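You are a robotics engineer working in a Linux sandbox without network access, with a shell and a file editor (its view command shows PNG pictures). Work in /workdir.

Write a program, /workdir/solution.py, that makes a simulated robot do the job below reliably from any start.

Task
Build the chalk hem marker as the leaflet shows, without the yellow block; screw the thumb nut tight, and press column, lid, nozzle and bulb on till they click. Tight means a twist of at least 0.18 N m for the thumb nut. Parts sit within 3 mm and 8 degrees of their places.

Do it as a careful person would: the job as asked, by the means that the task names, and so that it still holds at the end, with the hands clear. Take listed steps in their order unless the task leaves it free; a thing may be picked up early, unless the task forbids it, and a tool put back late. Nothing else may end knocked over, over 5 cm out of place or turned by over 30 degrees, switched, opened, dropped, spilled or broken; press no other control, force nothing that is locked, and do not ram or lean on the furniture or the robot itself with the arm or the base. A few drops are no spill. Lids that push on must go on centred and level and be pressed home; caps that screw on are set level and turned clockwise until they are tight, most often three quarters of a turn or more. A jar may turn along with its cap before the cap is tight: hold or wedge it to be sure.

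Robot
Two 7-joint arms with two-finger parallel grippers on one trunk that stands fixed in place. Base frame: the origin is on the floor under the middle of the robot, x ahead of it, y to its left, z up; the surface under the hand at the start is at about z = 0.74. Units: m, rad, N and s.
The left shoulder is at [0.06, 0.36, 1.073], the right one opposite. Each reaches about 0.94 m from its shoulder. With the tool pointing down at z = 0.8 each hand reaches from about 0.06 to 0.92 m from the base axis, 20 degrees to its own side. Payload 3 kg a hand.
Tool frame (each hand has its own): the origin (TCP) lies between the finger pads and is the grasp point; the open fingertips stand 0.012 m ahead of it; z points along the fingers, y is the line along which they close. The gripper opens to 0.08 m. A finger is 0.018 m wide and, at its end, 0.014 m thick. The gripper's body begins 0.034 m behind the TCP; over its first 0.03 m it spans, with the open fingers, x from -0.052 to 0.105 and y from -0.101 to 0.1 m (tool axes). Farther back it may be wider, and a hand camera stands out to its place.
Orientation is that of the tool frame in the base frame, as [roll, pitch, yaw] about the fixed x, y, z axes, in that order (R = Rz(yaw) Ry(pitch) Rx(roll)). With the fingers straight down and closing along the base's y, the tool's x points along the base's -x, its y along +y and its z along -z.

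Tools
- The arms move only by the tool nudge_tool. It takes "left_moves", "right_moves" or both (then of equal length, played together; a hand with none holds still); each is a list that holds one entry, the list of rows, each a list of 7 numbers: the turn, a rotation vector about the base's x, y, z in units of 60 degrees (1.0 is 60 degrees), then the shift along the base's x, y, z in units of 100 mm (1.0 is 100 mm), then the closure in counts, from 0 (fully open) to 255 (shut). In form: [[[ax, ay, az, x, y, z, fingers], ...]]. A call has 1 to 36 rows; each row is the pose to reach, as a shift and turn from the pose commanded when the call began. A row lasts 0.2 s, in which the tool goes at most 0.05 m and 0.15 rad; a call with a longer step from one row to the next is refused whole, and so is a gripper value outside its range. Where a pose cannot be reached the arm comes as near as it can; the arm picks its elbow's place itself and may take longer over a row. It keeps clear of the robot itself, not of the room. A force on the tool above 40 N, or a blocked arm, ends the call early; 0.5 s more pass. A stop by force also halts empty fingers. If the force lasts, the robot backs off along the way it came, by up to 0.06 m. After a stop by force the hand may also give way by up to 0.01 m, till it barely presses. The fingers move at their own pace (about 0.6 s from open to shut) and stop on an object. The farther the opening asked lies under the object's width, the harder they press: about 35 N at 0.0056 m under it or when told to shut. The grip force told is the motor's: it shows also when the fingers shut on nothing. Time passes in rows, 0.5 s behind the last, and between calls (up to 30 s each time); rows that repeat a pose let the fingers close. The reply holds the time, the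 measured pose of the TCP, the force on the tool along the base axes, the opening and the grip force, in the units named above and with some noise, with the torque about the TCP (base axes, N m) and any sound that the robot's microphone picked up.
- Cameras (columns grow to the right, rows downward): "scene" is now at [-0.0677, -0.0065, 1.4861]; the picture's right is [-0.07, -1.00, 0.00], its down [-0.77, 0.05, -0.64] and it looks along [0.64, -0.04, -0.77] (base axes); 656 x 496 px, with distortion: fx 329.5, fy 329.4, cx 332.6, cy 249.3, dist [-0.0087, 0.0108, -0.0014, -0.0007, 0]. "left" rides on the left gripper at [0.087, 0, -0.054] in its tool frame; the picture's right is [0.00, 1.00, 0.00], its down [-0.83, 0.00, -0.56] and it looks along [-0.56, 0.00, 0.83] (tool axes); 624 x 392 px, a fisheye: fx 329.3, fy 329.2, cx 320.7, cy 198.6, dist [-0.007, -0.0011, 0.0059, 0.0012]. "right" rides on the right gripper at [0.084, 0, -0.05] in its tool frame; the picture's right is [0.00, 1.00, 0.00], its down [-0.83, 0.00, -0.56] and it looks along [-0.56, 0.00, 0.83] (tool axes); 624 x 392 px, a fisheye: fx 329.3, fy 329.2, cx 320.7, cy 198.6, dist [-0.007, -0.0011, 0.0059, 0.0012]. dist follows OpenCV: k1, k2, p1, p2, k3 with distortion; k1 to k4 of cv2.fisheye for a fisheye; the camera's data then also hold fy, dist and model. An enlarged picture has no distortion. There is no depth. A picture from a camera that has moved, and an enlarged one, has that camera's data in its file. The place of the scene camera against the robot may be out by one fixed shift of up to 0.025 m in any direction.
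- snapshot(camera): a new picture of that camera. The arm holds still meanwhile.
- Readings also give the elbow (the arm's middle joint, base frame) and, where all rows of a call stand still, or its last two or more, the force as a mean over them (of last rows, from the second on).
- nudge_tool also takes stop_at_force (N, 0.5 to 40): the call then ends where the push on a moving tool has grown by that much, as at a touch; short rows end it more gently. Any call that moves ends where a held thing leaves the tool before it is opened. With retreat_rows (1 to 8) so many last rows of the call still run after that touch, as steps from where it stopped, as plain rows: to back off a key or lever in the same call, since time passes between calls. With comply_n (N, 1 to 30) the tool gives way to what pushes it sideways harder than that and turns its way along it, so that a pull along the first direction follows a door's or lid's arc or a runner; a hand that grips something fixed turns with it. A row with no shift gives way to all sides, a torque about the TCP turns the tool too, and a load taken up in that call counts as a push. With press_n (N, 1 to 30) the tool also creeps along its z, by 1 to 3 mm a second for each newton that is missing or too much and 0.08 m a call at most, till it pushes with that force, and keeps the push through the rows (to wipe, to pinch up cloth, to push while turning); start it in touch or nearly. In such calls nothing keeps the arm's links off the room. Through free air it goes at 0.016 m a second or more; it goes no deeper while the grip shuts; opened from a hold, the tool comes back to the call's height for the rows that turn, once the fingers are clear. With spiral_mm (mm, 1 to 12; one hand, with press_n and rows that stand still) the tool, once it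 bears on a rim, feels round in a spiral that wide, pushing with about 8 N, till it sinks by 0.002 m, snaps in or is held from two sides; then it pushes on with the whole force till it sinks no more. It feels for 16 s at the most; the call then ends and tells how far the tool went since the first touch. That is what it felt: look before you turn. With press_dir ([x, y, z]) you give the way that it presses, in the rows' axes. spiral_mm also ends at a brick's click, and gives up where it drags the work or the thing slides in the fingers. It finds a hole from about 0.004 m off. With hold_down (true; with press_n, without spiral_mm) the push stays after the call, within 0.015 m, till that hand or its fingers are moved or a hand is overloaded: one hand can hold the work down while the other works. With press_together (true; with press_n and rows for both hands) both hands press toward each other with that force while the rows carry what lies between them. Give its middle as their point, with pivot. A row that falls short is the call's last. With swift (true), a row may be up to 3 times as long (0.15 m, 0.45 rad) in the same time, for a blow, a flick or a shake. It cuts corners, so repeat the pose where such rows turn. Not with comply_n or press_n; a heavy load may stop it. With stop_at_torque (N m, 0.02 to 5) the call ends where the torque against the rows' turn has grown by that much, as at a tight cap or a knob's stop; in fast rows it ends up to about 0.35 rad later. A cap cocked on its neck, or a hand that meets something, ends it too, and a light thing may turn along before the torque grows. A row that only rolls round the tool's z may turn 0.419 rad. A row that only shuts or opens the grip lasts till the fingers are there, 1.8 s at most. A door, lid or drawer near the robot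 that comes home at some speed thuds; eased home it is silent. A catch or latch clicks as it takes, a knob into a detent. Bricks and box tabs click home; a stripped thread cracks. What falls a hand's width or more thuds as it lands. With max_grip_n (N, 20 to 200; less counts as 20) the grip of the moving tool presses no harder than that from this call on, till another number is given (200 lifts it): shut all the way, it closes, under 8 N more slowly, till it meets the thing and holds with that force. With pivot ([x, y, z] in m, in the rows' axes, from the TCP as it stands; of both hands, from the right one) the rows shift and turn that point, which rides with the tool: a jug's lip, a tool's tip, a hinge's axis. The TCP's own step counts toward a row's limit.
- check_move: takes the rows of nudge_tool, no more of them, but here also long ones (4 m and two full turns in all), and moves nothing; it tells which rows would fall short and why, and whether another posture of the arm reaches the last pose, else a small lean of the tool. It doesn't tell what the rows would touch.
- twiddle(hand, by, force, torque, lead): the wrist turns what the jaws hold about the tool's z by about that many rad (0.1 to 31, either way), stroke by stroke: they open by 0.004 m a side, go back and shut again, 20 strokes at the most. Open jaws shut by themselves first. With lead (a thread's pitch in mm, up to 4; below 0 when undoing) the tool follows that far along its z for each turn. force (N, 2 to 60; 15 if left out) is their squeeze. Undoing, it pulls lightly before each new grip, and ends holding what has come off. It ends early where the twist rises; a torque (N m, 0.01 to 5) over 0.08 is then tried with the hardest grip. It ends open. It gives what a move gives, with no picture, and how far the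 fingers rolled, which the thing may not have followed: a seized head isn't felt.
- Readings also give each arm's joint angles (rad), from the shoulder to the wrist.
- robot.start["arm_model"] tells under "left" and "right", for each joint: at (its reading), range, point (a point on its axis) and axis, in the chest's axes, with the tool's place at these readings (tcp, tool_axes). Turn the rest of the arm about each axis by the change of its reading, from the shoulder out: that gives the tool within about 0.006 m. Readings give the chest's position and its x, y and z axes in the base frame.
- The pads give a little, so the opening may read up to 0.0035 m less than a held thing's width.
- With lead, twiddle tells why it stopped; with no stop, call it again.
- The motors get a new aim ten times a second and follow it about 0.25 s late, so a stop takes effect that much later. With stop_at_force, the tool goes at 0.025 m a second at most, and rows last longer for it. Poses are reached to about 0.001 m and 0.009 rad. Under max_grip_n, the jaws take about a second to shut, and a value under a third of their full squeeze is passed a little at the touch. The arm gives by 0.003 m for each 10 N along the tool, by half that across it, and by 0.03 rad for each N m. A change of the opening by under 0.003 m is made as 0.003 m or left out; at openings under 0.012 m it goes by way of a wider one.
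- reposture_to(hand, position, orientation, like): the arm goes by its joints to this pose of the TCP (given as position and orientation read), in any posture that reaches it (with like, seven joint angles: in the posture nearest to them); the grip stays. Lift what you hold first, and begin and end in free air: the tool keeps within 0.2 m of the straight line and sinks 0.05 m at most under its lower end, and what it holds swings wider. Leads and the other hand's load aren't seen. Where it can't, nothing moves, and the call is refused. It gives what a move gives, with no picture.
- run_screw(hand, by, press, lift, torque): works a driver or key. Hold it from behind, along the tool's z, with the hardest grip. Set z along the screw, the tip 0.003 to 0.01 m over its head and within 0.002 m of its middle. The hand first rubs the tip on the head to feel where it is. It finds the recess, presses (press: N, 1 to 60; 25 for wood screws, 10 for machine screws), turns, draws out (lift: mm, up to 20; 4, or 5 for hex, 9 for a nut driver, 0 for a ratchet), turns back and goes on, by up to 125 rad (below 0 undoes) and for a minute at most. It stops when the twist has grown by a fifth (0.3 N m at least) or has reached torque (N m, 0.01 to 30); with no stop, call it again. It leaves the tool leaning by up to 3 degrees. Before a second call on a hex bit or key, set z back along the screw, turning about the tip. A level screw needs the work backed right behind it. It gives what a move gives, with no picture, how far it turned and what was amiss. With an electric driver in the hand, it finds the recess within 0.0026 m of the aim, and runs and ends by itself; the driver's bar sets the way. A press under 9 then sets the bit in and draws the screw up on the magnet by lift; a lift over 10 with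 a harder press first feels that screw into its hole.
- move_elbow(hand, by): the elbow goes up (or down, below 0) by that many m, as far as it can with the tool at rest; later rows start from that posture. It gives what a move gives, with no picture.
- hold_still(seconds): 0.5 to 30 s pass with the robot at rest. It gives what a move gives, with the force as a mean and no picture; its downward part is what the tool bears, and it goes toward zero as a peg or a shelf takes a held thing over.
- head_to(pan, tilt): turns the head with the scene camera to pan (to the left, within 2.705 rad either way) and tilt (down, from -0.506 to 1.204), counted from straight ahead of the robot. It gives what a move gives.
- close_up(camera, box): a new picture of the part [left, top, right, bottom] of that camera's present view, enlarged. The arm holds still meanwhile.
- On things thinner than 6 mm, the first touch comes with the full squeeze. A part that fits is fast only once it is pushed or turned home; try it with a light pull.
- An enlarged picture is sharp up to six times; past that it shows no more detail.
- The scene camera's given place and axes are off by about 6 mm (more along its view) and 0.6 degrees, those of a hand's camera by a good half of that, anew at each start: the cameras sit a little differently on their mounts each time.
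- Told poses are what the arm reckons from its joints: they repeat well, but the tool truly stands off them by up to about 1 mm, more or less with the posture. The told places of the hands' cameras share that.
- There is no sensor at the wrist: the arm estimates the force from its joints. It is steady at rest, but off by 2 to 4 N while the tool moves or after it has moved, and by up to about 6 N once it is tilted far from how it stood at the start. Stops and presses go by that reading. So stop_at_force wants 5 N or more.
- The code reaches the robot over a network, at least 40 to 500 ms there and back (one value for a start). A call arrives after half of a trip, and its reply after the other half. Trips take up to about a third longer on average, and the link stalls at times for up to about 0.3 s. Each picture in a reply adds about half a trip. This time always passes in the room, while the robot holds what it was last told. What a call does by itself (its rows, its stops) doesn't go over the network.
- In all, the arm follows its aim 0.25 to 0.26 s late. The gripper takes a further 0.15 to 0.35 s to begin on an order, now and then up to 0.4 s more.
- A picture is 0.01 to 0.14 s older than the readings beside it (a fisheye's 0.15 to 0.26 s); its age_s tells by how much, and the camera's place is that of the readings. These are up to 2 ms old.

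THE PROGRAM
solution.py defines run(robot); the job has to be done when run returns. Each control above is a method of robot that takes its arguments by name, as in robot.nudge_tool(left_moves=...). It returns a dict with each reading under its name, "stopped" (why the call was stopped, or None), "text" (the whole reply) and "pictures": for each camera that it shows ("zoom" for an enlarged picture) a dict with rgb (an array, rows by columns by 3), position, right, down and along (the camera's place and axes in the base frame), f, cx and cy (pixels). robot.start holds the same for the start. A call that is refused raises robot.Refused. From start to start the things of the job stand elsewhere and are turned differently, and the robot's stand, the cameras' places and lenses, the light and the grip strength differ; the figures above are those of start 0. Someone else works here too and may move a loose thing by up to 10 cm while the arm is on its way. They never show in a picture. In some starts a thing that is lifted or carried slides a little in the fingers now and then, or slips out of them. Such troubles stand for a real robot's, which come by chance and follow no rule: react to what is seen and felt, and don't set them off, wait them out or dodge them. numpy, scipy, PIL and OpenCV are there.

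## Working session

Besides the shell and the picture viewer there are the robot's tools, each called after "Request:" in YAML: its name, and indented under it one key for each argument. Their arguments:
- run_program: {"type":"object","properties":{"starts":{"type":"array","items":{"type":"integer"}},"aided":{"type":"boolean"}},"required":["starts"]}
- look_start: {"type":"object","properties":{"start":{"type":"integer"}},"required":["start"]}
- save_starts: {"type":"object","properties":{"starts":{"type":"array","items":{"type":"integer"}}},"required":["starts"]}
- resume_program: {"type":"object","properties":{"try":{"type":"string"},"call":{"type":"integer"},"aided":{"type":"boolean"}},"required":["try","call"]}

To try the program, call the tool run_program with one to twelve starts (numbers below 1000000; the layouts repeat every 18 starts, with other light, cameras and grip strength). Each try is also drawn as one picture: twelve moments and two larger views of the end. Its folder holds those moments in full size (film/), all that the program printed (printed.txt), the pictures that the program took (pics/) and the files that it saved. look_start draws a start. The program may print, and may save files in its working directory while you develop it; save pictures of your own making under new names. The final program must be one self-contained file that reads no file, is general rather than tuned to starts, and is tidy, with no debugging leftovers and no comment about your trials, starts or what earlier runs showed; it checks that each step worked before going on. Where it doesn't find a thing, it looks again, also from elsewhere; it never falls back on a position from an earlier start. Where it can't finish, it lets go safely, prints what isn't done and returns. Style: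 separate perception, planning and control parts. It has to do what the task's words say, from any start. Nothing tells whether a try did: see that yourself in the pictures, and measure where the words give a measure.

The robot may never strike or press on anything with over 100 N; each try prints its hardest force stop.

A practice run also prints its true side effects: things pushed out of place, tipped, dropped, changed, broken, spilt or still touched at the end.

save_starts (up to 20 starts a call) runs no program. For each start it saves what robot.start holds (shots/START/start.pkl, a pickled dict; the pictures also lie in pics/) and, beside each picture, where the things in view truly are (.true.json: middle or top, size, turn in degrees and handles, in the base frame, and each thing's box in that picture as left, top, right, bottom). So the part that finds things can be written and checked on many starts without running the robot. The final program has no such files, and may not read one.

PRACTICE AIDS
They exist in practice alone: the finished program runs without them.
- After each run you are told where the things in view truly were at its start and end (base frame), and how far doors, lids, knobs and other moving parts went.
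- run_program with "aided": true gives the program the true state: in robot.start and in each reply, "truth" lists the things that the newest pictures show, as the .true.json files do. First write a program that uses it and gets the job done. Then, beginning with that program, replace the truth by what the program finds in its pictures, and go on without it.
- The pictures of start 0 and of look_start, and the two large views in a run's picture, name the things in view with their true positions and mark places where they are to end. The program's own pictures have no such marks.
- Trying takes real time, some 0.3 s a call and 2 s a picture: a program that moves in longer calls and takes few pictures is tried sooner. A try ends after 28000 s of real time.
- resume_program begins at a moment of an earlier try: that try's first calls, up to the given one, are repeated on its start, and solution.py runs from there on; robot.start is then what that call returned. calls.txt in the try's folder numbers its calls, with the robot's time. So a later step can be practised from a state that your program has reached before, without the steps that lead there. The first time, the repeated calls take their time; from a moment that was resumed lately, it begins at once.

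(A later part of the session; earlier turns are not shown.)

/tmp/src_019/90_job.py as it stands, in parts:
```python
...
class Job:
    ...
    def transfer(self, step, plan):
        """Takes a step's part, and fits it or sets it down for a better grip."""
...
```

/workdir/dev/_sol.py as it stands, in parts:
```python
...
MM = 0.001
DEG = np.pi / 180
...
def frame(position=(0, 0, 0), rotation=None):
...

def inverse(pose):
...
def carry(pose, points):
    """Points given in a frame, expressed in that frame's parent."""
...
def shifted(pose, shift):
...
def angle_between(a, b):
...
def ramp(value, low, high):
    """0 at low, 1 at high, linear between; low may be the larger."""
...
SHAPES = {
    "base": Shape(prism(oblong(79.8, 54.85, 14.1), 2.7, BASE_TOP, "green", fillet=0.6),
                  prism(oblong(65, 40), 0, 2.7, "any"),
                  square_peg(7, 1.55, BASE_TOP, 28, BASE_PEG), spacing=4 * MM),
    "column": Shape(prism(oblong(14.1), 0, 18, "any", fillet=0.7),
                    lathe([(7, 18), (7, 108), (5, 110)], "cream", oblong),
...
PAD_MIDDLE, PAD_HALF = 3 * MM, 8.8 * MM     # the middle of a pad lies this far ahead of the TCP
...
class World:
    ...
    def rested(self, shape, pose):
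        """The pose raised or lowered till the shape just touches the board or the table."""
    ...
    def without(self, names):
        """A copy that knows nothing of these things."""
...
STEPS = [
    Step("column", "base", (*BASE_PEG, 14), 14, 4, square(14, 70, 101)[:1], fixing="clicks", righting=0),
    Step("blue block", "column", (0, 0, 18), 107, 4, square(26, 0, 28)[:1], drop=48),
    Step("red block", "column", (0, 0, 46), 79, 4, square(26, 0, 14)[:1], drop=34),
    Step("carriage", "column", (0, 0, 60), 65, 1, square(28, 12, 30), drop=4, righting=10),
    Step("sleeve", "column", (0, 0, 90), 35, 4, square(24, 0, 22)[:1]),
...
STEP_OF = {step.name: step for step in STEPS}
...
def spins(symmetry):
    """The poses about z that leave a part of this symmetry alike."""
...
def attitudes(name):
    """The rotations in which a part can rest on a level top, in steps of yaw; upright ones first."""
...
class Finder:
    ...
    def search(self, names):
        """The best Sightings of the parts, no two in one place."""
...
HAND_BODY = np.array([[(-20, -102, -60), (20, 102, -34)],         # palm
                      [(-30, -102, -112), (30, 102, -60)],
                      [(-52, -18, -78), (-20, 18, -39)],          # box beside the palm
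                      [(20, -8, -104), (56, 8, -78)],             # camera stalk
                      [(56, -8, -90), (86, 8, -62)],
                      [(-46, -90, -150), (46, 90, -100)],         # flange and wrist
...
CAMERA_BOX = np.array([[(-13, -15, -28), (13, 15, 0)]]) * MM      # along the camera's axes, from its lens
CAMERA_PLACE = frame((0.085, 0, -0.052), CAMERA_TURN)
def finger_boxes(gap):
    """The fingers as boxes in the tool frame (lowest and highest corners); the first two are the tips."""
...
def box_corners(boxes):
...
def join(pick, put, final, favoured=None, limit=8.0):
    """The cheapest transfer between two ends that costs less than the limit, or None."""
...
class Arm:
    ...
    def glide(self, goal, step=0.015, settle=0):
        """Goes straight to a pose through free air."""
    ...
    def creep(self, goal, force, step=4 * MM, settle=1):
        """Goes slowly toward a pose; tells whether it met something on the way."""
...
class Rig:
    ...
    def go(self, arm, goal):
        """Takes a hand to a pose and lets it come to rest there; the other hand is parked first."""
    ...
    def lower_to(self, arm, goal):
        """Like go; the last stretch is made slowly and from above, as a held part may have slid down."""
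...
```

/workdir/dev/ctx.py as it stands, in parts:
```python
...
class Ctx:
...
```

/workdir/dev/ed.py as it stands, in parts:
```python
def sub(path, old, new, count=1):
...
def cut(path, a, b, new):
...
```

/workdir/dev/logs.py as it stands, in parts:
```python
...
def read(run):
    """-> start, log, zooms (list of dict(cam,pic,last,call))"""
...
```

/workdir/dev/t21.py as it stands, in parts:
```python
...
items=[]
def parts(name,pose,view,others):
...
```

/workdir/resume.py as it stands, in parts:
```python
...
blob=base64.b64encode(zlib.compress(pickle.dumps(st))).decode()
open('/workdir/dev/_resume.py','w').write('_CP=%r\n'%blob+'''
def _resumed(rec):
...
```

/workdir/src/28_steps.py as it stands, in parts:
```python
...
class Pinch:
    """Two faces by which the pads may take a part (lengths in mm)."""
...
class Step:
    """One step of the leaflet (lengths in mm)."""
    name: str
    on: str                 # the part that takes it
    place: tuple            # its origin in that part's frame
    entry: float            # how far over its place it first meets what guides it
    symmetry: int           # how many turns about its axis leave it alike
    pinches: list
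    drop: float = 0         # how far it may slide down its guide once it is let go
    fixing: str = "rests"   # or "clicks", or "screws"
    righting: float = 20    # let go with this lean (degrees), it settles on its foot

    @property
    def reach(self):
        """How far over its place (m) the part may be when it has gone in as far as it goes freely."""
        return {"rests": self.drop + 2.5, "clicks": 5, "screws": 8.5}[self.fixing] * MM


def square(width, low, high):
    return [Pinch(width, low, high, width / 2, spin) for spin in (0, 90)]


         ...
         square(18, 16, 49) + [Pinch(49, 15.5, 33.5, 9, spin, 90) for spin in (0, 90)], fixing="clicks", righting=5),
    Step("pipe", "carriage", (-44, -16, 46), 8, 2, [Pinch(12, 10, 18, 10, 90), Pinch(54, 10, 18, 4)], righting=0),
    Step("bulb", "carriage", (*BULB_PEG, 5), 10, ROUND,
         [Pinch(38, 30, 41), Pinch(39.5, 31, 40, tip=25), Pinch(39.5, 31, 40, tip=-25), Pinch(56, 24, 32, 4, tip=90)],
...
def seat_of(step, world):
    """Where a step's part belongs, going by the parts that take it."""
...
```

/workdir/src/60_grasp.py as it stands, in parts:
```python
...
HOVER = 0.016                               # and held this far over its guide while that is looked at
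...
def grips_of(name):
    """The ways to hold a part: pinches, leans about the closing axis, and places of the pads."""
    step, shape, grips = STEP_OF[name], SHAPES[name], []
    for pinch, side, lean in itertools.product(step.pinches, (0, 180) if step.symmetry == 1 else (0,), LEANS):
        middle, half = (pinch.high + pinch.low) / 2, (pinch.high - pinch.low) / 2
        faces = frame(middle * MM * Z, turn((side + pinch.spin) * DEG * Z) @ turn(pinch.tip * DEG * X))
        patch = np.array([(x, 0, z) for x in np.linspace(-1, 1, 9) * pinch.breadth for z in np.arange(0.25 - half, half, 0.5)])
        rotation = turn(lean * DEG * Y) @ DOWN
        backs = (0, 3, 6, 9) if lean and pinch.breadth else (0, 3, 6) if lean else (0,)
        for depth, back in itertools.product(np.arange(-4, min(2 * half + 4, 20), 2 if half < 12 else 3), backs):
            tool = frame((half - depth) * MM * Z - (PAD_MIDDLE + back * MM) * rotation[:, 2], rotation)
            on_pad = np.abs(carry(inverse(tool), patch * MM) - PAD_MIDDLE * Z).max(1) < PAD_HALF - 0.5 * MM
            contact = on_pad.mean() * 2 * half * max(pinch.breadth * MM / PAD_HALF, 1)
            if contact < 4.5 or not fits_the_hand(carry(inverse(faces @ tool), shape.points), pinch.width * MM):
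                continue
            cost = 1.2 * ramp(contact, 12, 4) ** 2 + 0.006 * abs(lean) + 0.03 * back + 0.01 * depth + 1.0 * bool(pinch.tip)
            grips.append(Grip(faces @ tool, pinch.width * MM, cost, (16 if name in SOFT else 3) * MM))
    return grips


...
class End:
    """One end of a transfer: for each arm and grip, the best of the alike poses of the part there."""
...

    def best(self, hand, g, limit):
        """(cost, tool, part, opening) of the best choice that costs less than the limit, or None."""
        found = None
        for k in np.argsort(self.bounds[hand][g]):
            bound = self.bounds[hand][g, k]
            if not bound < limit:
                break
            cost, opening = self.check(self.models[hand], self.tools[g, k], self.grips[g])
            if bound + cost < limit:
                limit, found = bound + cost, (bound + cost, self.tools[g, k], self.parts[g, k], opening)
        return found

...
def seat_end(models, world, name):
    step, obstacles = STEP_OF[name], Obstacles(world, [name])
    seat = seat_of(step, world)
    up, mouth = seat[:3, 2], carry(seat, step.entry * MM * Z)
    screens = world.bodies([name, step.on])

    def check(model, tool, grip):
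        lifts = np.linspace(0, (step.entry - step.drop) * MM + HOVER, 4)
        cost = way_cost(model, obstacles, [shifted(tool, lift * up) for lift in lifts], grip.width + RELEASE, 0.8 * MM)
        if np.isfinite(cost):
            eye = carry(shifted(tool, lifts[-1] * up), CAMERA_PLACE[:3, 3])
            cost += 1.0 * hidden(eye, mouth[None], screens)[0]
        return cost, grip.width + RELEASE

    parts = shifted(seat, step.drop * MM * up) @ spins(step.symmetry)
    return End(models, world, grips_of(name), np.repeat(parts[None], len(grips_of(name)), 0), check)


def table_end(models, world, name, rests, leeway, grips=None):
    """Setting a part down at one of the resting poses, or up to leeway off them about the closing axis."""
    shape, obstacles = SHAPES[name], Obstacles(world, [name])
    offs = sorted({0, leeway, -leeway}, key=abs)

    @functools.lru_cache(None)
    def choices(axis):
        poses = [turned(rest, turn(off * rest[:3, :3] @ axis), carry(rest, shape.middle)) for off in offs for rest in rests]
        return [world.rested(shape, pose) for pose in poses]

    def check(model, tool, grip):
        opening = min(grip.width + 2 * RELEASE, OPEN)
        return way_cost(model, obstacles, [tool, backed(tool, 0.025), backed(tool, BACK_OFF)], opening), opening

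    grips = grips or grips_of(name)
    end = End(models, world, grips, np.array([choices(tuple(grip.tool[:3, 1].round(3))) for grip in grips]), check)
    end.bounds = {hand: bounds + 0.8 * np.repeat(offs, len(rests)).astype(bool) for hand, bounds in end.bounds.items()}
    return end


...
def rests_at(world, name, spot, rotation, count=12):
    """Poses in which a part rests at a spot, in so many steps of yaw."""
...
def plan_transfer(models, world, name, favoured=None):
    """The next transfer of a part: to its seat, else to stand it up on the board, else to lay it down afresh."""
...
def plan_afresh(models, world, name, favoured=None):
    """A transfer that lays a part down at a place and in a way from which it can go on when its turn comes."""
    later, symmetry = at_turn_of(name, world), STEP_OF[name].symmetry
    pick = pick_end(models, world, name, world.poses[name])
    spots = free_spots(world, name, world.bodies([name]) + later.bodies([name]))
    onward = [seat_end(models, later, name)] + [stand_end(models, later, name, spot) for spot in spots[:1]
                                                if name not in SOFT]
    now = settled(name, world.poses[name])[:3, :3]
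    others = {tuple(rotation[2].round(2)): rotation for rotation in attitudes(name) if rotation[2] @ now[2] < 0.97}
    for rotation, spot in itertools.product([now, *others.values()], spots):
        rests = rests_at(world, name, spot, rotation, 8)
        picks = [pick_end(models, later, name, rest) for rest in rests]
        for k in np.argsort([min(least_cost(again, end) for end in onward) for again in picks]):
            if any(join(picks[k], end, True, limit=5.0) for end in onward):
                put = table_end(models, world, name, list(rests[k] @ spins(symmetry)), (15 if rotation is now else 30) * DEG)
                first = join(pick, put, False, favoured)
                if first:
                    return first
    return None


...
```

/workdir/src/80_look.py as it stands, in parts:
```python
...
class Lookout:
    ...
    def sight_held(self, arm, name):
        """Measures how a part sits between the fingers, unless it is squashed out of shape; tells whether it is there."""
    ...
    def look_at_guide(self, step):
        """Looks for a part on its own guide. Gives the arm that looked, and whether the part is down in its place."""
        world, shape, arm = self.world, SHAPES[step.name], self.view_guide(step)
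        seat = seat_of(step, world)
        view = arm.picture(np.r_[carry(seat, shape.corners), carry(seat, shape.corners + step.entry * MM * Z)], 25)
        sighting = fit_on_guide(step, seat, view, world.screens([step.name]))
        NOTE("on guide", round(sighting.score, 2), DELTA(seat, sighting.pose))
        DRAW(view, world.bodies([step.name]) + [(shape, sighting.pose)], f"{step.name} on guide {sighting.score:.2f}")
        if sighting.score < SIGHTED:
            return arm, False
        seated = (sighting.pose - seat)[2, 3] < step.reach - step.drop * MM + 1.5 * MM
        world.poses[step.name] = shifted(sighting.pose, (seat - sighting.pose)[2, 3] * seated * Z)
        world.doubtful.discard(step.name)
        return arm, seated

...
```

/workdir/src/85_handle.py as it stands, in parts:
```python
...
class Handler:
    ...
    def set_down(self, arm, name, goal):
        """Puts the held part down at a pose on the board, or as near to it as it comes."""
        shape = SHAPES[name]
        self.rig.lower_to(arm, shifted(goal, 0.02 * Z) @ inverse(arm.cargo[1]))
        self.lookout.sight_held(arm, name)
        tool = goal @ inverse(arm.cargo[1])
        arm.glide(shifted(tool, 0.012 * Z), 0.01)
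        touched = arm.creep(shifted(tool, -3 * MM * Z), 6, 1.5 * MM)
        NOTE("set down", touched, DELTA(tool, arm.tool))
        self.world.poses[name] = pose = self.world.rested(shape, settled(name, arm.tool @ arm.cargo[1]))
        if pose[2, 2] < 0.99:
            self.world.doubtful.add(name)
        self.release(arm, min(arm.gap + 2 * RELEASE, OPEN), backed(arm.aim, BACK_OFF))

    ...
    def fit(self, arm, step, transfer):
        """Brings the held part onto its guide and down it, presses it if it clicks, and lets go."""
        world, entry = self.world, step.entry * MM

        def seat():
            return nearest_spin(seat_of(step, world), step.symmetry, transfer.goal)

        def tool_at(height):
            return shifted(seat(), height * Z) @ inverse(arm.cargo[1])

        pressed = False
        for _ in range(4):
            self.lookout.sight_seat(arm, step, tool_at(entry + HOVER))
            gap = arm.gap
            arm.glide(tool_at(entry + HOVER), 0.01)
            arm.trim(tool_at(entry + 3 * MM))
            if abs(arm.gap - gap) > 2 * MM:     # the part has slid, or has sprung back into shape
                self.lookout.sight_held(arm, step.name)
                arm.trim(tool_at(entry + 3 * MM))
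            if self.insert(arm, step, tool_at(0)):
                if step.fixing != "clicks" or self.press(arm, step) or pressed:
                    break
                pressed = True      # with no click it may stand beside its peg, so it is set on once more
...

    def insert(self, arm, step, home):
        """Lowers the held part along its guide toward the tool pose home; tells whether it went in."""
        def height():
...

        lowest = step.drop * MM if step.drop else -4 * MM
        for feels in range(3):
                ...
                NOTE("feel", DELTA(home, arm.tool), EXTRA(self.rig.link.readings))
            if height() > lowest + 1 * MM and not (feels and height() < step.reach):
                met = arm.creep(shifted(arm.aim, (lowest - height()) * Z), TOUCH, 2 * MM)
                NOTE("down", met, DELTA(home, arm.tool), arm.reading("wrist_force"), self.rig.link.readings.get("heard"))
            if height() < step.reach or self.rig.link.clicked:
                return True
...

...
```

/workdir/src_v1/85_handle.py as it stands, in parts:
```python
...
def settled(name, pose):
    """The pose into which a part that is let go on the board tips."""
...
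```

View /tmp/m.png

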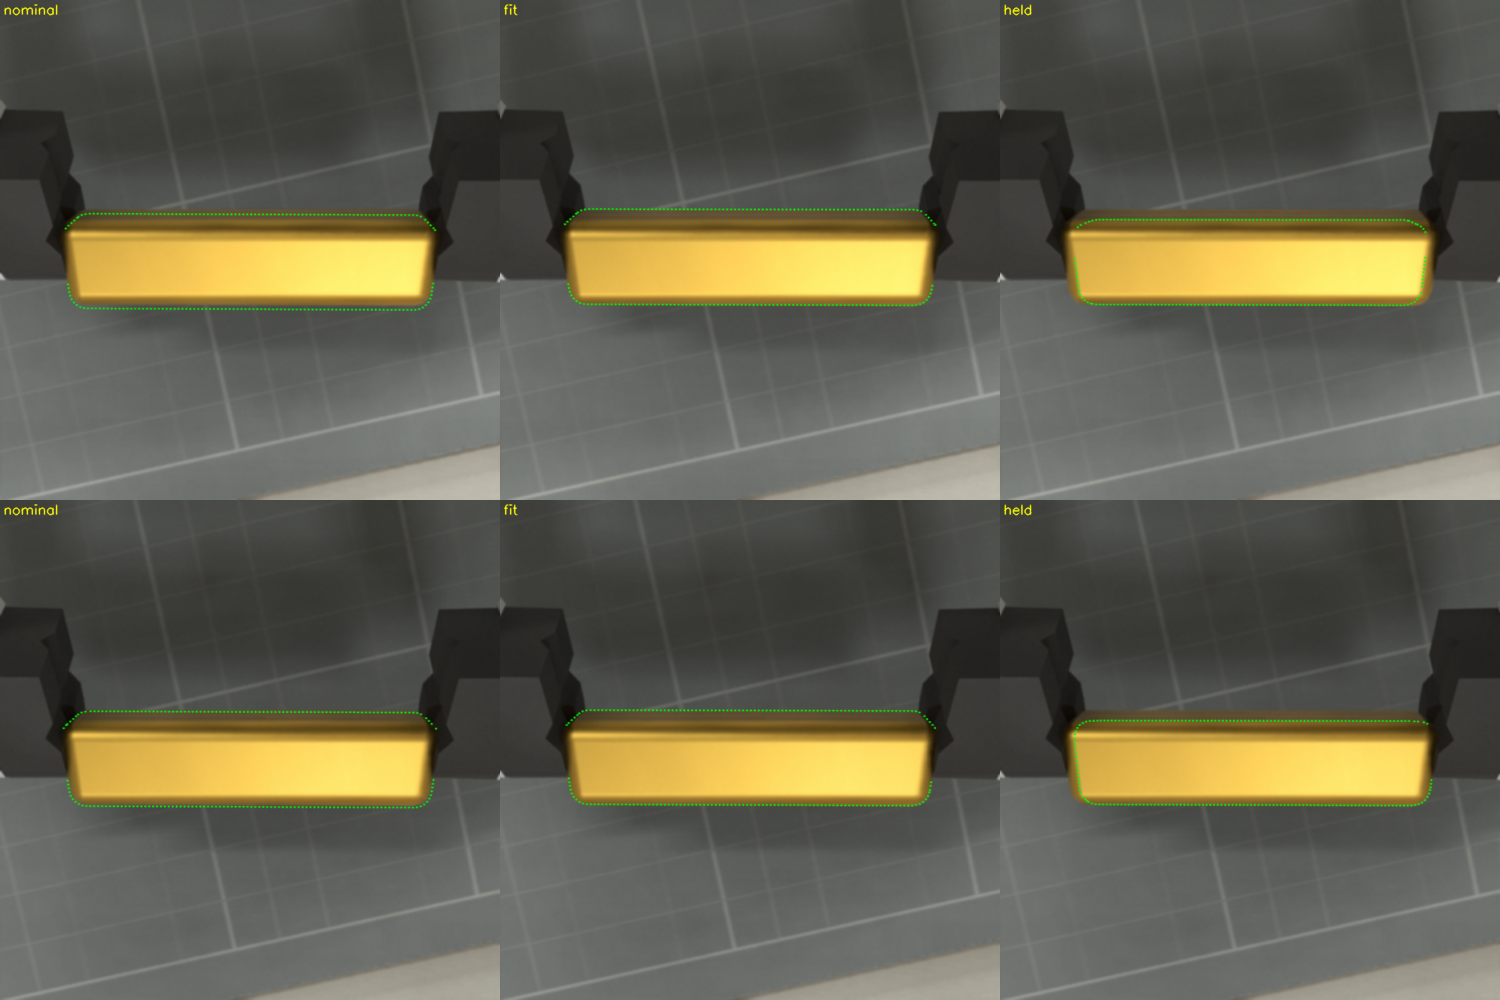

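```bash
cd /workdir; python3 - <<'E'
import glob,re,numpy as np,collections
S=collections.defaultdict(list)
for f in sorted(glob.glob('runs/01[7-9]_*/notes.txt')+glob.glob('runs/020_*/notes.txt')):
    L=open(f).read().splitlines()
    for i,l in enumerate(L):
        m=re.match(r'\[(\d+)\] held (\S+)(?: block)? (\S+) d(\S+) (\S+) (\S+) r(\S+) (\S+) (\S+)',l)
        if not m: continue
        v=[float(x) for x in m.groups()[2:]]
        d=np.linalg.norm(v[1:4]); r=np.linalg.norm(v[4:])
        if d>2.5 or r>4:
            nxt=[x for x in L[i+1:i+5] if re.search('down|TROUBLE|feel',x)]
            print(f.split('/')[1],m[1],m[2],v[0],v[1:4],v[4:],'|',' ; '.join(re.sub(r' r-?\d.*','',x.split('] ',1)[1])[:40] for x in nxt[:2]))
        else: S[m[2]].append(v[0])
for k,v in S.items(): print(k,len(v),np.percentile(v,[0,5,25,50]).round(2))
E
```

```text
019_start19 106 carriage 0.56 [-4.0, -0.1, -0.3] [0.4, -2.5, 0.4] | down False d-0.2 -0.6 3.9
019_start19 141 nut 0.98 [-0.1, 0.0, -0.1] [0.4, -0.0, 4.5] | down True d0.3 0.2 13.5 ; feel d-2.2 -1.4 6.3
019_start19 287 nozzle 0.71 [-1.3, -0.8, -2.0] [0.1, -2.1, 1.4] | set down True d-1.1 0.2 -0.1
019_start19 335 bulb 0.57 [3.4, 0.3, -3.6] [-6.6, -0.1, -3.5] | down True d-3.1 -2.8 8.2 ; feel d-3.1 -3.1 6.5
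019_start23 127 nut 0.94 [0.1, -0.0, 0.2] [0.2, 0.3, -6.1] | down True d0.4 -0.1 12.6 ; feel d-1.2 -2.3 5.5
019_start24 308 nozzle 0.75 [-3.3, 0.5, 0.5] [0.3, -0.3, -0.9] | set down True d0.2 -0.2 -0.3
019_start25 399 bulb 0.74 [-1.2, 1.4, -2.5] [-1.0, -3.3, -2.0] | down True d-0.2 0.7 8.9 ; feel d-3.4 -2.3 -0.3
019_start26 136 nut 0.95 [-0.1, -0.0, -0.1] [0.3, -0.0, -4.0] | down True d0.3 0.5 13.0 ; feel d-0.9 1.0 5.8
019_start26 351 bulb 0.97 [0.6, -0.1, 1.3] [1.7, 3.7, 0.1] | down True d-0.0 0.7 2.8
019_start28 35 bulb 0.79 [-0.3, -1.2, -0.4] [3.6, -0.0, 3.3] | set down False d0.4 -0.1 -1.5
019_start28 89 blue 0.82 [-2.4, -0.0, 1.0] [0.1, -2.1, 0.1] | down True d0.4 -1.2 91.0 ; feel d-0.3 -2.2 11.1
019_start28 136 carriage 0.62 [-5.4, 0.1, 1.2] [-0.3, -6.0, -0.2] | down False d-0.8 -1.7 5.0
019_start28 152 sleeve 0.89 [-1.3, 0.0, 5.8] [-0.0, 0.5, 0.1] | down True d-0.3 -0.0 17.6 ; feel d-1.4 0.5 -1.1
019_start28 170 nut 0.97 [0.1, -0.1, 0.1] [0.2, 0.2, 4.1] | down True d-0.2 -0.2 12.8 ; feel d-4.1 -4.7 5.2
019_start28 486 bulb 0.6 [-3.1, 0.5, 0.7] [-2.3, -11.9, -2.9] | down True d0.0 -0.3 10.4 ; feel d0.6 -4.0 0.5
019_start29 69 red 0.95 [-0.0, -0.0, 4.4] [-0.1, -1.8, -0.1] | down False d0.4 -0.2 34.5
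019_start29 381 bulb 0.52 [2.5, 0.8, -3.3] [-0.3, 4.5, 0.9] | down True d0.1 0.7 0.1
019_start30 49 blue 0.8 [2.1, -0.1, -2.0] [-0.0, 1.6, -0.1] | down False d-0.0 0.6 49.2
019_start30 248 nozzle 0.8 [0.8, -0.4, -2.5] [1.1, 0.3, -0.2] | set down True d-0.2 1.0 1.7
019_start33 29 column 0.46 [-3.4, 1.2, -2.0] [-0.7, 0.5, 0.0] | down True d4.0 2.3 28.7 ; feel d3.1 1.0 29.2
019_start33 39 column 0.45 [-2.8, -1.5, -1.7] [1.0, 0.5, 0.0] | down True d3.8 1.7 31.3 ; feel d4.6 0.8 31.5
019_start33 49 column 0.25 [-17.2, -0.6, 0.9] [0.0, -13.1, 0.8] | TROUBLE the column does not show between ; TROUBLE the part slipped out of the righ
019_start33 160 sleeve 0.68 [0.7, 0.0, 0.7] [0.1, -5.1, -0.4] | down True d-0.1 0.4 19.8 ; feel d0.0 -1.7 2.4
019_start33 181 nut 0.93 [-0.3, -0.0, -0.4] [-0.0, -0.3, 5.3] | down True d1.6 0.8 6.3
019_start33 363 bulb 0.6 [3.7, -0.6, -2.8] [3.4, 4.7, -0.4] | down True d0.6 0.6 9.8 ; feel d3.7 2.8 0.9
020_start18 125 nut 0.93 [-0.3, -0.0, -0.4] [0.4, 0.2, -5.1] | down True d0.2 -1.2 6.4
020_start21 360 bulb 0.76 [2.5, -2.5, -0.4] [4.5, 1.3, 2.9] | down True d0.3 0.3 14.1 ; feel d1.6 2.3 5.3
020_start21 373 bulb 0.98 [-1.2, 1.9, 2.7] [-3.2, 2.5, -2.0] | down True d0.2 0.1 12.3 ; feel d2.3 -0.6 3.8
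020_start23 88 carriage 0.48 [-3.0, 0.1, 0.4] [-0.2, -0.1, 0.5] | down False d-0.1 -1.5 4.8
020_start23 363 pipe 0.96 [-1.2, -0.7, 4.7] [0.4, 10.4, 0.4] | set down False d0.6 -0.2 -3.0
020_start23 379 pipe 0.96 [-1.9, -0.7, 5.1] [0.3, 10.6, 0.4] | set down False d-0.1 0.2 -3.2
020_start23 395 pipe 0.96 [-1.6, -0.7, 5.2] [0.3, 10.3, 0.1] | set down False d0.6 -0.1 -3.0 ; TROUBLE the pipe does not come to lie so
020_start23 426 pipe 0.94 [-4.2, 0.0, 5.9] [0.6, 7.1, 0.5] | set down False d0.1 0.3 -2.9
020_start23 442 pipe 0.95 [-1.8, -0.7, 5.2] [0.3, 10.3, 0.5] | set down False d0.4 0.5 -2.9
020_start23 458 pipe 0.96 [-1.7, -0.7, 5.1] [0.2, 11.0, 0.4] | set down False d0.8 0.3 -3.0
020_start23 474 pipe 0.94 [-4.5, 0.1, 6.0] [0.4, 7.1, 0.3] | set down False d-0.0 0.4 -2.6 ; TROUBLE the pipe does not come to lie so
020_start23 506 pipe 0.94 [-3.5, 0.1, 6.1] [0.4, 7.6, 0.4] | set down False d0.6 0.4 -2.6
020_start23 522 pipe 0.95 [-1.8, -0.7, 5.1] [0.4, 10.2, 0.3] | set down False d0.7 -0.4 -3.3
020_start23 538 pipe 0.96 [-1.5, -0.7, 5.2] [0.4, 10.8, 0.3] | set down False d0.3 0.3 -3.1
020_start23 553 pipe 0.95 [-2.5, -0.6, 5.1] [0.3, 10.2, -0.1] | set down False d0.3 -0.4 -3.4 ; TROUBLE the pipe does not come to lie so
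020_start23 584 pipe 0.96 [-1.8, -0.6, 5.1] [0.2, 10.1, -0.0] | set down False d0.4 -0.3 -3.1
020_start23 600 pipe 0.96 [-2.0, -0.7, 4.9] [0.3, 10.5, 0.1] | set down False d0.7 -0.3 -3.2
020_start23 616 pipe 0.96 [-1.6, -0.7, 5.0] [0.5, 10.2, 0.4] | set down False d0.4 -0.3 -3.2
020_start23 632 pipe 0.94 [-4.3, -0.0, 5.9] [0.6, 6.7, 0.5] | set down False d0.7 -0.1 -3.5 ; TROUBLE the pipe does not come to lie so
020_start23 663 pipe 0.96 [-1.9, -0.7, 5.3] [0.4, 10.7, 0.5] | set down False d0.4 -0.4 -3.6
020_start23 679 pipe 0.96 [-1.9, -0.8, 5.2] [0.6, 10.6, 0.7] | set down False d0.7 -0.1 -3.6
020_start23 695 pipe 0.95 [-1.9, -0.7, 5.1] [0.1, 10.4, 0.4] | set down False d0.4 -0.0 -3.6
020_start23 710 pipe 0.95 [-4.2, 0.1, 6.1] [0.6, 6.8, 0.1] | set down False d0.6 -0.2 -3.2 ; TROUBLE the pipe does not come to lie so
020_start23 741 pipe 0.96 [-1.9, -0.8, 5.1] [0.7, 10.6, 0.3] | set down False d0.7 -0.3 -3.3
020_start23 757 pipe 0.96 [-1.6, -0.7, 5.0] [0.2, 10.8, 0.3] | set down False d0.6 -0.0 -3.1
020_start23 773 pipe 0.96 [-1.8, -0.8, 5.1] [0.4, 10.8, 0.5] | set down False d0.6 -0.8 -3.0
020_start23 789 pipe 0.94 [-4.4, 0.1, 6.1] [0.4, 7.3, 0.3] | set down False d0.6 -0.7 -3.1 ; TROUBLE the pipe does not come to lie so
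020_start24 278 nozzle 0.79 [-3.2, 0.1, 1.8] [-1.0, 0.1, 0.5] | set down True d-1.1 0.3 -0.4
020_start30 271 nozzle 0.79 [2.2, -0.4, -3.9] [0.3, 0.3, 0.4] | set down True d0.5 0.5 1.4
020_start30 332 bulb 0.7 [0.5, -5.5, 0.4] [4.7, 1.3, 6.3] | down True d0.1 0.4 12.0 ; feel d2.8 4.8 3.6
020_start31 368 bulb 0.69 [1.4, 0.5, -2.5] [-6.1, 0.2, -4.5] | down True d0.8 0.2 11.1 ; feel d1.8 1.0 2.4
020_start32 134 sleeve 0.88 [-1.5, -0.0, 3.9] [0.2, -0.6, 0.2] | down False d1.2 -0.3 -1.4
020_start32 319 nozzle 0.87 [-7.5, -0.3, 12.7] [0.4, -9.6, 0.1] | down True d0.4 -0.4 5.1 ; feel d-2.0 -2.2 -1.6
020_start32 359 bulb 0.55 [5.4, 4.3, 0.3] [-3.1, 5.6, -5.3] | down True d0.9 0.4 14.9 ; feel d-0.8 -4.2 6.1
020_start32 372 bulb 0.98 [-4.8, -0.0, 0.1] [-1.2, -3.2, 0.2] | down True d0.5 -0.1 9.9 ; feel d0.3 -4.1 2.0
020_start34 99 column 0.98 [-0.6, 0.1, 3.9] [0.1, -2.3, 0.1] | down True d-0.0 -0.1 14.6 ; feel d1.1 5.7 1.5
020_start34 466 bulb 0.85 [4.5, -4.5, 6.6] [2.7, 12.3, 6.1] | down True d0.2 0.8 12.4 ; feel d-4.1 0.5 2.2
020_start41 112 sleeve 0.67 [-3.1, 0.3, 1.6] [-0.3, 0.6, -0.6] | down True d-0.2 -0.4 16.2 ; feel d-1.7 -0.4 -2.5
020_start41 366 pipe 0.99 [-1.6, -0.0, 2.8] [-0.4, -2.0, 0.2] | set down True d0.6 -0.1 -0.1
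020_start41 684 pipe 0.79 [1.1, -0.0, 1.4] [0.1, 5.9, -0.0] | set down True d-0.3 0.6 0.4
020_start42 276 sieve 0.88 [0.0, -0.2, 4.2] [0.9, 0.1, 0.1] | down False d0.2 -0.3 13.1
020_start42 316 nozzle 0.79 [-2.8, -0.0, 1.9] [-1.2, -0.2, 0.8] | set down True d-0.1 0.4 -1.0
020_start42 374 bulb 0.59 [0.8, -0.7, 1.3] [3.3, 4.8, 0.5] | set down True d0.1 0.3 -0.5
column 23 [0.57 0.67 0.9  0.92]
blue 21 [0.75 0.8  0.84 0.85]
red 22 [0.68 0.74 0.84 0.86]
sleeve 19 [0.69 0.69 0.73 0.79]
jar 27 [0.76 0.79 0.82 0.84]
sieve 21 [0.79 0.84 0.88 0.9 ]
lid 22 [0.82 0.82 0.85 0.86]
nozzle 39 [0.72 0.72 0.76 0.78]
pipe 38 [0.86 0.87 0.91 0.95]
carriage 20 [0.47 0.5  0.53 0.63]
nut 16 [0.7  0.7  0.74 0.85]
bulb 7 [0.57 0.6  0.68 0.86]
```

```bash
cd /workdir; export OMP_NUM_THREADS=1 OPENBLAS_NUM_THREADS=1; cat > /tmp/e7.py <<'E'
import sys; sys.path.insert(0,'/workdir/dev')
from ed import *
f='60_grasp.py'
sub(f,'''        backs = (0, 3, 6, 9) if lean and pinch.breadth else (0, 3, 6) if lean else (0,)
        for depth, back in itertools.product(np.arange(-4, min(2 * half + 4, 20), 2 if half < 12 else 3), backs):
''','''        backs = (0,) if not lean else np.arange(0, 13, 1.5) if half < 5 else range(0, 10 if pinch.breadth else 7, 3)
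        for depth, back in itertools.product(np.arange(-4, min(2 * half + 8, 20), 2 if half < 12 else 3), backs):
''')
sub(f,'''                put = table_end(models, world, name, list(rests[k] @ spins(symmetry)), (15 if rotation is now else 30) * DEG)
''','''                leeway = STEP_OF[name].righting if rotation[2, 2] > 0.99 else 15 if rotation is now else 30
                put = table_end(models, world, name, list(rests[k] @ spins(symmetry)), leeway * DEG)
''')
f='85_handle.py'
sub(f,'''        self.rig.lower_to(arm, shifted(goal, 0.02 * Z) @ inverse(arm.cargo[1]))
        self.lookout.sight_held(arm, name)
        tool = goal @ inverse(arm.cargo[1])
        arm.glide(shifted(tool, 0.012 * Z), 0.01)
        touched = arm.creep(shifted(tool, -3 * MM * Z), 6, 1.5 * MM)
''','''        tool = goal @ inverse(arm.cargo[1])
        self.rig.go(arm, shifted(tool, 0.03 * Z))
        touched = arm.creep(shifted(tool, -4 * MM * Z), 6, 1.5 * MM)
''')
E
python3 /tmp/e7.py; ./build.sh dev/tail.py; cat > dev/t30.py <<'E'
from ctx import *
import time
c=Ctx('020_start23','pipe'); w=c.world; models=c.models; name='pipe'
print({s.name:len(grips_of(s.name)) for s in STEPS})
def d(t): return t and (t.hand,t.final,round(t.cost,1),'lean',round(angle_between(t.grip.tool[:3,2],-Z)/DEG),'w',round(t.grip.width*1e3),(t.grip.tool[:3,3]*1e3).round(1),'goal tilt',round(angle_between(t.goal[:3,2],Z)/DEG),'slants',round(angle_between(t.pick[:3,2],-Z)/DEG),round(angle_between((t.goal@t.grip.tool)[:3,2],-Z)/DEG))
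A=attitudes(name)
ups={tuple(r[2].round(2)):r for r in A}; print(ups.keys())
for up,r in ups.items():
  if up[2]>0.9: continue
  for k,rest in enumerate(rests_at(w,name,np.array([0.55,-0.1,0.749]),r,4)):
    ww=w.without([]); ww.poses[name]=rest
    for hop in range(4):
        t0=time.time(); t=plan_transfer(models,ww,name); print(up,k,hop,d(t),'%.0fs'%(time.time()-t0))
        if not t or t.final: break
        ww.poses[name]=ww.rested(SHAPES[name],settled(name,t.goal))
E
cd dev; timeout 560 python3 t30.py
```

```text
(no output)
```

```bash
cd /workdir/dev; export OMP_NUM_THREADS=1 OPENBLAS_NUM_THREADS=1; cat logs.py | head -30; (timeout 120 python3 -u -X faulthandler -c "
import faulthandler; faulthandler.dump_traceback_later(100)
exec(open('t30.py').read())" 2>&1 | tail -30)
```

```text
from tools import *
from scipy.spatial.transform import Rotation as _R
def read(run):
    """-> start, log, zooms (list of dict(cam,pic,last,call))"""
    run=run if run.startswith('/') else '/workdir/runs/'+run
    s,log=pickle.load(open(run+'/log.pkl','rb'))
    files=sorted(glob.glob(run+'/pics/*_zoom.png')); Z=[]; last=s
    for i,(n,k,r) in enumerate(log):
        if isinstance(r,str): continue
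        if 'left_position' in r: last=r
        if n=='close_up':
            p=r['pictures']['zoom']
            if len(Z)<len(files): p['rgb']=cv2.imread(files[len(Z)])[...,::-1].copy()
            Z.append(dict(cam=k['camera'],pic=p,last=last,call=i,box=k['box']))
    return s,log,Z
def toolpose(r,h):
    T=np.eye(4); T[:3,3]=r[h+'_position']; T[:3,:3]=_R.from_euler('xyz',r[h+'_orientation']).as_matrix(); return T
def truth_of(n):
    t={}
    for f in sorted(glob.glob('/workdir/shots/%d/pics/*.true.json'%(n%18))):
        d=json.load(open(f)); d=d if isinstance(d,list) else d.get('things',d)
        for o in d: t[o['name']]=o
    return t
{'column': 430, 'blue block': 612, 'red block': 841, 'carriage': 1661, 'sleeve': 940, 'nut': 684, 'jar': 765, 'sieve': 717, 'lid': 767, 'nozzle': 4966, 'pipe': 2190, 'bulb': 4403}
dict_keys([(0.0, 0.0, 1.0), (-1.0, 0.0, 0.0), (0.0, 0.0, -1.0), (0.0, -0.88, 0.47), (0.0, -1.0, 0.0)])
Timeout (0:01:40)!
Thread 0x00007f2e8befd780 (most recent call first):
  File "/workdir/dev/_sol.py", line 1292 in forward
  File "/workdir/dev/_sol.py", line 1303 in solve
  File "/workdir/dev/_sol.py", line 1333 in posture
  File "/workdir/dev/_sol.py", line 1712 in way_cost
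  File "/workdir/dev/_sol.py", line 1726 in pick_cost
  File "/workdir/dev/_sol.py", line 1696 in best
  File "/workdir/dev/_sol.py", line 1897 in plan_rescue
  File "/workdir/dev/_sol.py", line 1865 in plan_transfer
  File "<string>", line 13 in <module>
  File "<string>", line 3 in <module>
(-1.0, 0.0, 0.0) 0 0 ('right', False, 0.6, 'lean', 90, 'w', 54, array([-12. ,  -0. ,  12.9]), 'goal tilt', 90, 'slants', 0, 0) 92s
```

```bash
cd /workdir/dev; export OMP_NUM_THREADS=1 OPENBLAS_NUM_THREADS=1; cat > t31.py <<'E'
from ctx import *
import collections
c=Ctx('020_start23','pipe'); w=c.world; models=c.models; name='pipe'
G=grips_of(name); sh=SHAPES[name]
lean=lambda g:round(angle_between(g.tool[:3,2],-Z)/DEG)
tips=box_corners(finger_boxes(0.06)).reshape(-1,3); body=np.r_[box_corners(HAND_BODY).reshape(-1,3), carry(CAMERA_PLACE, box_corners(CAMERA_BOX)[0])]
for g in G:
    if g.width<0.05: continue
    T=carry(g.tool,tips); B=carry(g.tool,body)
    side=T[:,0].min()+0.006; up=T[:,2].min()
    if side>0.0005 and up>0.0005 and lean(g)<80: print(lean(g),(g.tool[:3,3]*1e3).round(1),'pad',(carry(g.tool,PAD_MIDDLE*Z)*1e3).round(1),'side %.1f up %.1f'%(side*1e3,up*1e3),'body side %.0f up %.0f'%((B[:,0].min()+.006)*1e3,B[:,2].min()*1e3),'cost %.2f'%g.cost)
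E
python3 t31.py
```

```text
45 [ 9.5  0.  19.5] pad [ 7.4  0.  17.4] side 0.7 up 4.7 body side -21 up 10 cost 1.63
45 [ 9.5  0.  17.5] pad [ 7.4  0.  15.4] side 0.7 up 2.7 body side -21 up 8 cost 1.40
45 [10.6  0.  18.6] pad [ 8.5  0.  16.5] side 1.8 up 3.8 body side -19 up 9 cost 1.77
45 [ 9.5  0.  15.5] pad [ 7.4  0.  13.4] side 0.7 up 0.7 body side -21 up 6 cost 1.39
45 [10.6  0.  16.6] pad [ 8.5  0.  14.5] side 1.8 up 1.8 body side -19 up 7 cost 1.64
56 [ 9.9  0.  16.7] pad [ 7.5  0.  15. ] side 1.0 up 2.5 body side -1 up -5 cost 1.44
56 [ 9.9  0.  14.7] pad [ 7.5  0.  13. ] side 1.0 up 0.5 body side -1 up -7 cost 1.37
56 [11.2  0.  15.5] pad [ 8.7  0.  13.9] side 2.2 up 1.4 body side 1 up -6 cost 1.73
68 [ 9.7  0.  17.9] pad [ 7.   0.  16.8] side 1.2 up 5.1 body side 21 up -16 cost 1.67
68 [ 9.7  0.  15.9] pad [ 7.   0.  14.8] side 1.2 up 3.1 body side 21 up -18 cost 1.50
68 [ 9.7  0.  13.9] pad [ 7.   0.  12.8] side 1.2 up 1.1 body side 21 up -20 cost 1.38
68 [11.1  0.  14.5] pad [ 8.3  0.  13.4] side 2.6 up 1.7 body side 23 up -19 cost 1.75
```

```bash
cd /workdir; export OMP_NUM_THREADS=1 OPENBLAS_NUM_THREADS=1; grep -n "\.drop\|\.reach\|drop=" src/*.py | cut -c1-170; cat > /tmp/e8.py <<'E'
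import sys; sys.path.insert(0,'/workdir/dev')
from ed import *
f='60_grasp.py'
cut(f,'''        backs = (0,) if not lean''','''            tool = frame((half - depth)''','''        backs = (0,) if not lean else (0, 3, 6) if not pinch.breadth else (0, 3, 6, 9) if half > 4 else (0, 3, 6, 8, 10)
        for depth, back in itertools.product(np.arange(-4, min(2 * half + 4, 20), 2 if half < 12 else 3), backs):
''')
sub(f,"if contact < 4.5 or not","if contact < min(4.5, 0.8 * half) or not")
sub(f,"cost = 1.2 * ramp(contact, 12, 4) ** 2","cost = 1.5 * ramp(contact, 12, 3) ** 2")
sub(f,'''        lifts = np.linspace(0, (step.entry - step.drop) * MM + HOVER, 4)
''','''        lifts = np.linspace(0, (mouth - carry(tool, inverse(grip.tool)[:3, 3]))[2] + HOVER, 4)
''')
sub(f,'''    parts = shifted(seat, step.drop * MM * up) @ spins(step.symmetry)
    return End(models, world, grips_of(name), np.repeat(parts[None], len(grips_of(name)), 0), check)
''','''    parts = np.concatenate([shifted(seat, drop * MM * up) @ spins(step.symmetry) for drop in step.drops])
    end = End(models, world, grips_of(name), np.repeat(parts[None], len(grips_of(name)), 0), check)
    end.penalise(0.8 * (np.arange(len(parts)) >= step.symmetry))
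    return end
''')
sub(f,'''    end.bounds = {hand: bounds + 0.8 * np.repeat(offs, len(rests)).astype(bool) for hand, bounds in end.bounds.items()}
''','''    end.penalise(0.8 * np.repeat(offs, len(rests)).astype(bool))
''')
sub(f,'''    def best(self, hand, g, limit):''','''    def penalise(self, costs):
        """Adds a cost to each of the part's poses."""
        self.bounds = {hand: bounds + costs for hand, bounds in self.bounds.items()}

    def best(self, hand, g, limit):''')
sub(f,"join(picks[k], end, True, limit=5.0)","join(picks[k], end, True, limit=6.5)")
f='28_steps.py'
sub(f,"    drop: float = 0         # how far it may slide down its guide once it is let go","    drops: tuple = (0,)     # how far it may slide down its guide once it is let go; the first is preferred")
cut(f,'''    @property
    def reach''','''def square''','''    @property
    def play(self):
        """By how much (m) the part may fall short when it has gone in as far as it goes freely."""
        return {"rests": 2.5, "clicks": 5, "screws": 8.5}[self.fixing] * MM


''')
for v in (48,34,4,13): sub(f,"drop=%d"%v,"drops=(%d,)"%v)
sub(f,'''Pinch(54, 10, 18, 4)], righting=0),''','''Pinch(54, 10, 18, 4)],
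         drops=(0, 3), righting=0),''')
sub('80_look.py',"step.reach - step.drop * MM + 1.5 * MM","step.play + 1.5 * MM")
f='85_handle.py'
sub(f,'''        world, entry = self.world, step.entry * MM
''','''        world, entry = self.world, step.entry * MM
        drop = min(step.drops, key=lambda drop: abs(drop * MM - (transfer.goal - seat_of(step, world))[2, 3])) * MM
''')
sub(f,"self.insert(arm, step, tool_at(0))","self.insert(arm, step, tool_at(0), drop)")
sub(f,'''    def insert(self, arm, step, home):
        """Lowers the held part along its guide toward the tool pose home; tells whether it went in."""''','''    def insert(self, arm, step, home, drop):
        """Lowers the held part along its guide till the tool is the drop over home; tells whether it went in."""''')
sub(f,"lowest = step.drop * MM if step.drop else -4 * MM","lowest, enough = drop or -4 * MM, drop + step.play")
sub(f,"(feels and height() < step.reach)","(feels and height() < enough)")
sub(f,"if height() < step.reach or","if height() < enough or")
E
python3 /tmp/e8.py; ./build.sh dev/tail.py; python3 dev/undefined.py; cd dev;  timeout 500 python3 -u t30.py
```

```text
src/28_steps.py:31:        return {"rests": self.drop + 2.5, "clicks": 5, "screws": 8.5}[self.fixing] * MM
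src/28_steps.py:40:    Step("blue block", "column", (0, 0, 18), 107, 4, square(26, 0, 28)[:1], drop=48),
src/28_steps.py:41:    Step("red block", "column", (0, 0, 46), 79, 4, square(26, 0, 14)[:1], drop=34),
src/28_steps.py:42:    Step("carriage", "column", (0, 0, 60), 65, 1, square(28, 12, 30), drop=4, righting=10),
src/28_steps.py:46:    Step("sieve", "jar", (0, 0, 26), 16, ROUND, [Pinch(19.6, 1, 13)], drop=13, righting=30),
src/30_fit.py:170:        self.view, self.reach = view, reach
src/30_fit.py:227:                sigma = max(matches.reach * narrowing, 1.2)
src/60_grasp.py:186:        lifts = np.linspace(0, (step.entry - step.drop) * MM + HOVER, 4)
src/60_grasp.py:193:    parts = shifted(seat, step.drop * MM * up) @ spins(step.symmetry)
src/80_look.py:254:        seated = (sighting.pose - seat)[2, 3] < step.reach - step.drop * MM + 1.5 * MM
src/85_handle.py:146:        lowest = step.drop * MM if step.drop else -4 * MM
src/85_handle.py:151:            if height() > lowest + 1 * MM and not (feels and height() < step.reach):
src/85_handle.py:154:            if height() < step.reach or self.rig.link.clicked:
undefined REC in NOTE
undefined REC in DRAW
undefined REC in _do_marked
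unused ['SOUND', '_RESUME_HOOK', '_tb', 'side']
unused methods ['_RESUME_HOOK']
unknown attrs []
{'column': 430, 'blue block': 612, 'red block': 803, 'carriage': 1661, 'sleeve': 940, 'nut': 636, 'jar': 765, 'sieve': 639, 'lid': 709, 'nozzle': 4966, 'pipe': 1387, 'bulb': 2328}
dict_keys([(0.0, 0.0, 1.0), (-1.0, 0.0, 0.0), (0.0, 0.0, -1.0), (0.0, -0.88, 0.47), (0.0, -1.0, 0.0)])
(-1.0, 0.0, 0.0) 0 0 ('left', True, 4.7, 'lean', 80, 'w', 54, array([ 8.9,  0. , 21.6]), 'goal tilt', 0, 'slants', 10, 80) 2s
(-1.0, 0.0, 0.0) 1 0 ('left', True, 4.6, 'lean', 80, 'w', 54, array([ 8.9,  0. , 21.6]), 'goal tilt', 0, 'slants', 10, 80) 2s
(-1.0, 0.0, 0.0) 2 0 ('left', True, 4.6, 'lean', 80, 'w', 54, array([ 8.9,  0. , 21.6]), 'goal tilt', 0, 'slants', 10, 80) 2s
(-1.0, 0.0, 0.0) 3 0 ('left', True, 4.8, 'lean', 80, 'w', 54, array([-8.9,  0. , 21.6]), 'goal tilt', 0, 'slants', 10, 80) 2s
(0.0, 0.0, -1.0) 0 0 ('right', False, 4.6, 'lean', 135, 'w', 54, array([-4.2,  0. ,  3.8]), 'goal tilt', 120, 'slants', 45, 15) 13s
(0.0, 0.0, -1.0) 0 1 ('left', True, 4.7, 'lean', 80, 'w', 54, array([ 8.9,  0. , 21.6]), 'goal tilt', 0, 'slants', 10, 80) 2s
(0.0, 0.0, -1.0) 1 0 ('right', False, 4.6, 'lean', 135, 'w', 54, array([-4.2,  0. ,  3.8]), 'goal tilt', 120, 'slants', 45, 15) 12s
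(0.0, 0.0, -1.0) 1 1 ('left', True, 4.7, 'lean', 80, 'w', 54, array([ 8.9,  0. , 21.6]), 'goal tilt', 0, 'slants', 10, 80) 2s
(0.0, 0.0, -1.0) 2 0 ('right', False, 4.6, 'lean', 135, 'w', 54, array([-4.2,  0. ,  3.8]), 'goal tilt', 120, 'slants', 45, 15) 13s
(0.0, 0.0, -1.0) 2 1 ('left', True, 4.7, 'lean', 80, 'w', 54, array([ 8.9,  0. , 21.6]), 'goal tilt', 0, 'slants', 10, 80) 2s
(0.0, 0.0, -1.0) 3 0 ('right', False, 4.6, 'lean', 135, 'w', 54, array([-4.2,  0. ,  3.8]), 'goal tilt', 120, 'slants', 45, 15) 14s
(0.0, 0.0, -1.0) 3 1 ('left', True, 4.7, 'lean', 80, 'w', 54, array([ 8.9,  0. , 21.6]), 'goal tilt', 0, 'slants', 10, 80) 2s
(0.0, -0.88, 0.47) 0 0 ('right', True, 1.6, 'lean', 22, 'w', 12, array([-0. , -1.1, 20.8]), 'goal tilt', 0, 'slants', 40, 22) 0s
(0.0, -0.88, 0.47) 1 0 ('right', True, 1.5, 'lean', 33, 'w', 12, array([-0. , -1.6, 20.5]), 'goal tilt', 0, 'slants', 29, 33) 0s
(0.0, -0.88, 0.47) 2 0 ('right', True, 1.5, 'lean', 33, 'w', 12, array([-0. , -1.6, 20.5]), 'goal tilt', 0, 'slants', 29, 33) 0s
(0.0, -0.88, 0.47) 3 0 ('right', True, 1.6, 'lean', 22, 'w', 12, array([-0. , -1.1, 20.8]), 'goal tilt', 0, 'slants', 40, 22) 0s
(0.0, -1.0, 0.0) 0 0 ('right', True, 2.2, 'lean', 45, 'w', 12, array([-0. , -4.2, 18.2]), 'goal tilt', 0, 'slants', 45, 45) 1s
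(0.0, -1.0, 0.0) 1 0 ('right', False, 1.1, 'lean', 90, 'w', 12, array([ 0.,  3., 18.]), 'goal tilt', 90, 'slants', 0, 0) 8s
(0.0, -1.0, 0.0) 1 1 ('right', True, 2.2, 'lean', 45, 'w', 12, array([-0. , -4.2, 18.2]), 'goal tilt', 0, 'slants', 45, 45) 0s
(0.0, -1.0, 0.0) 2 0 ('right', True, 2.4, 'lean', 56, 'w', 12, array([ 0. ,  5. , 17.4]), 'goal tilt', 0, 'slants', 34, 56) 0s
(0.0, -1.0, 0.0) 3 0 ('right', True, 2.2, 'lean', 45, 'w', 12, array([-0. , -4.2, 18.2]), 'goal tilt', 0, 'slants', 45, 45) 0s
```

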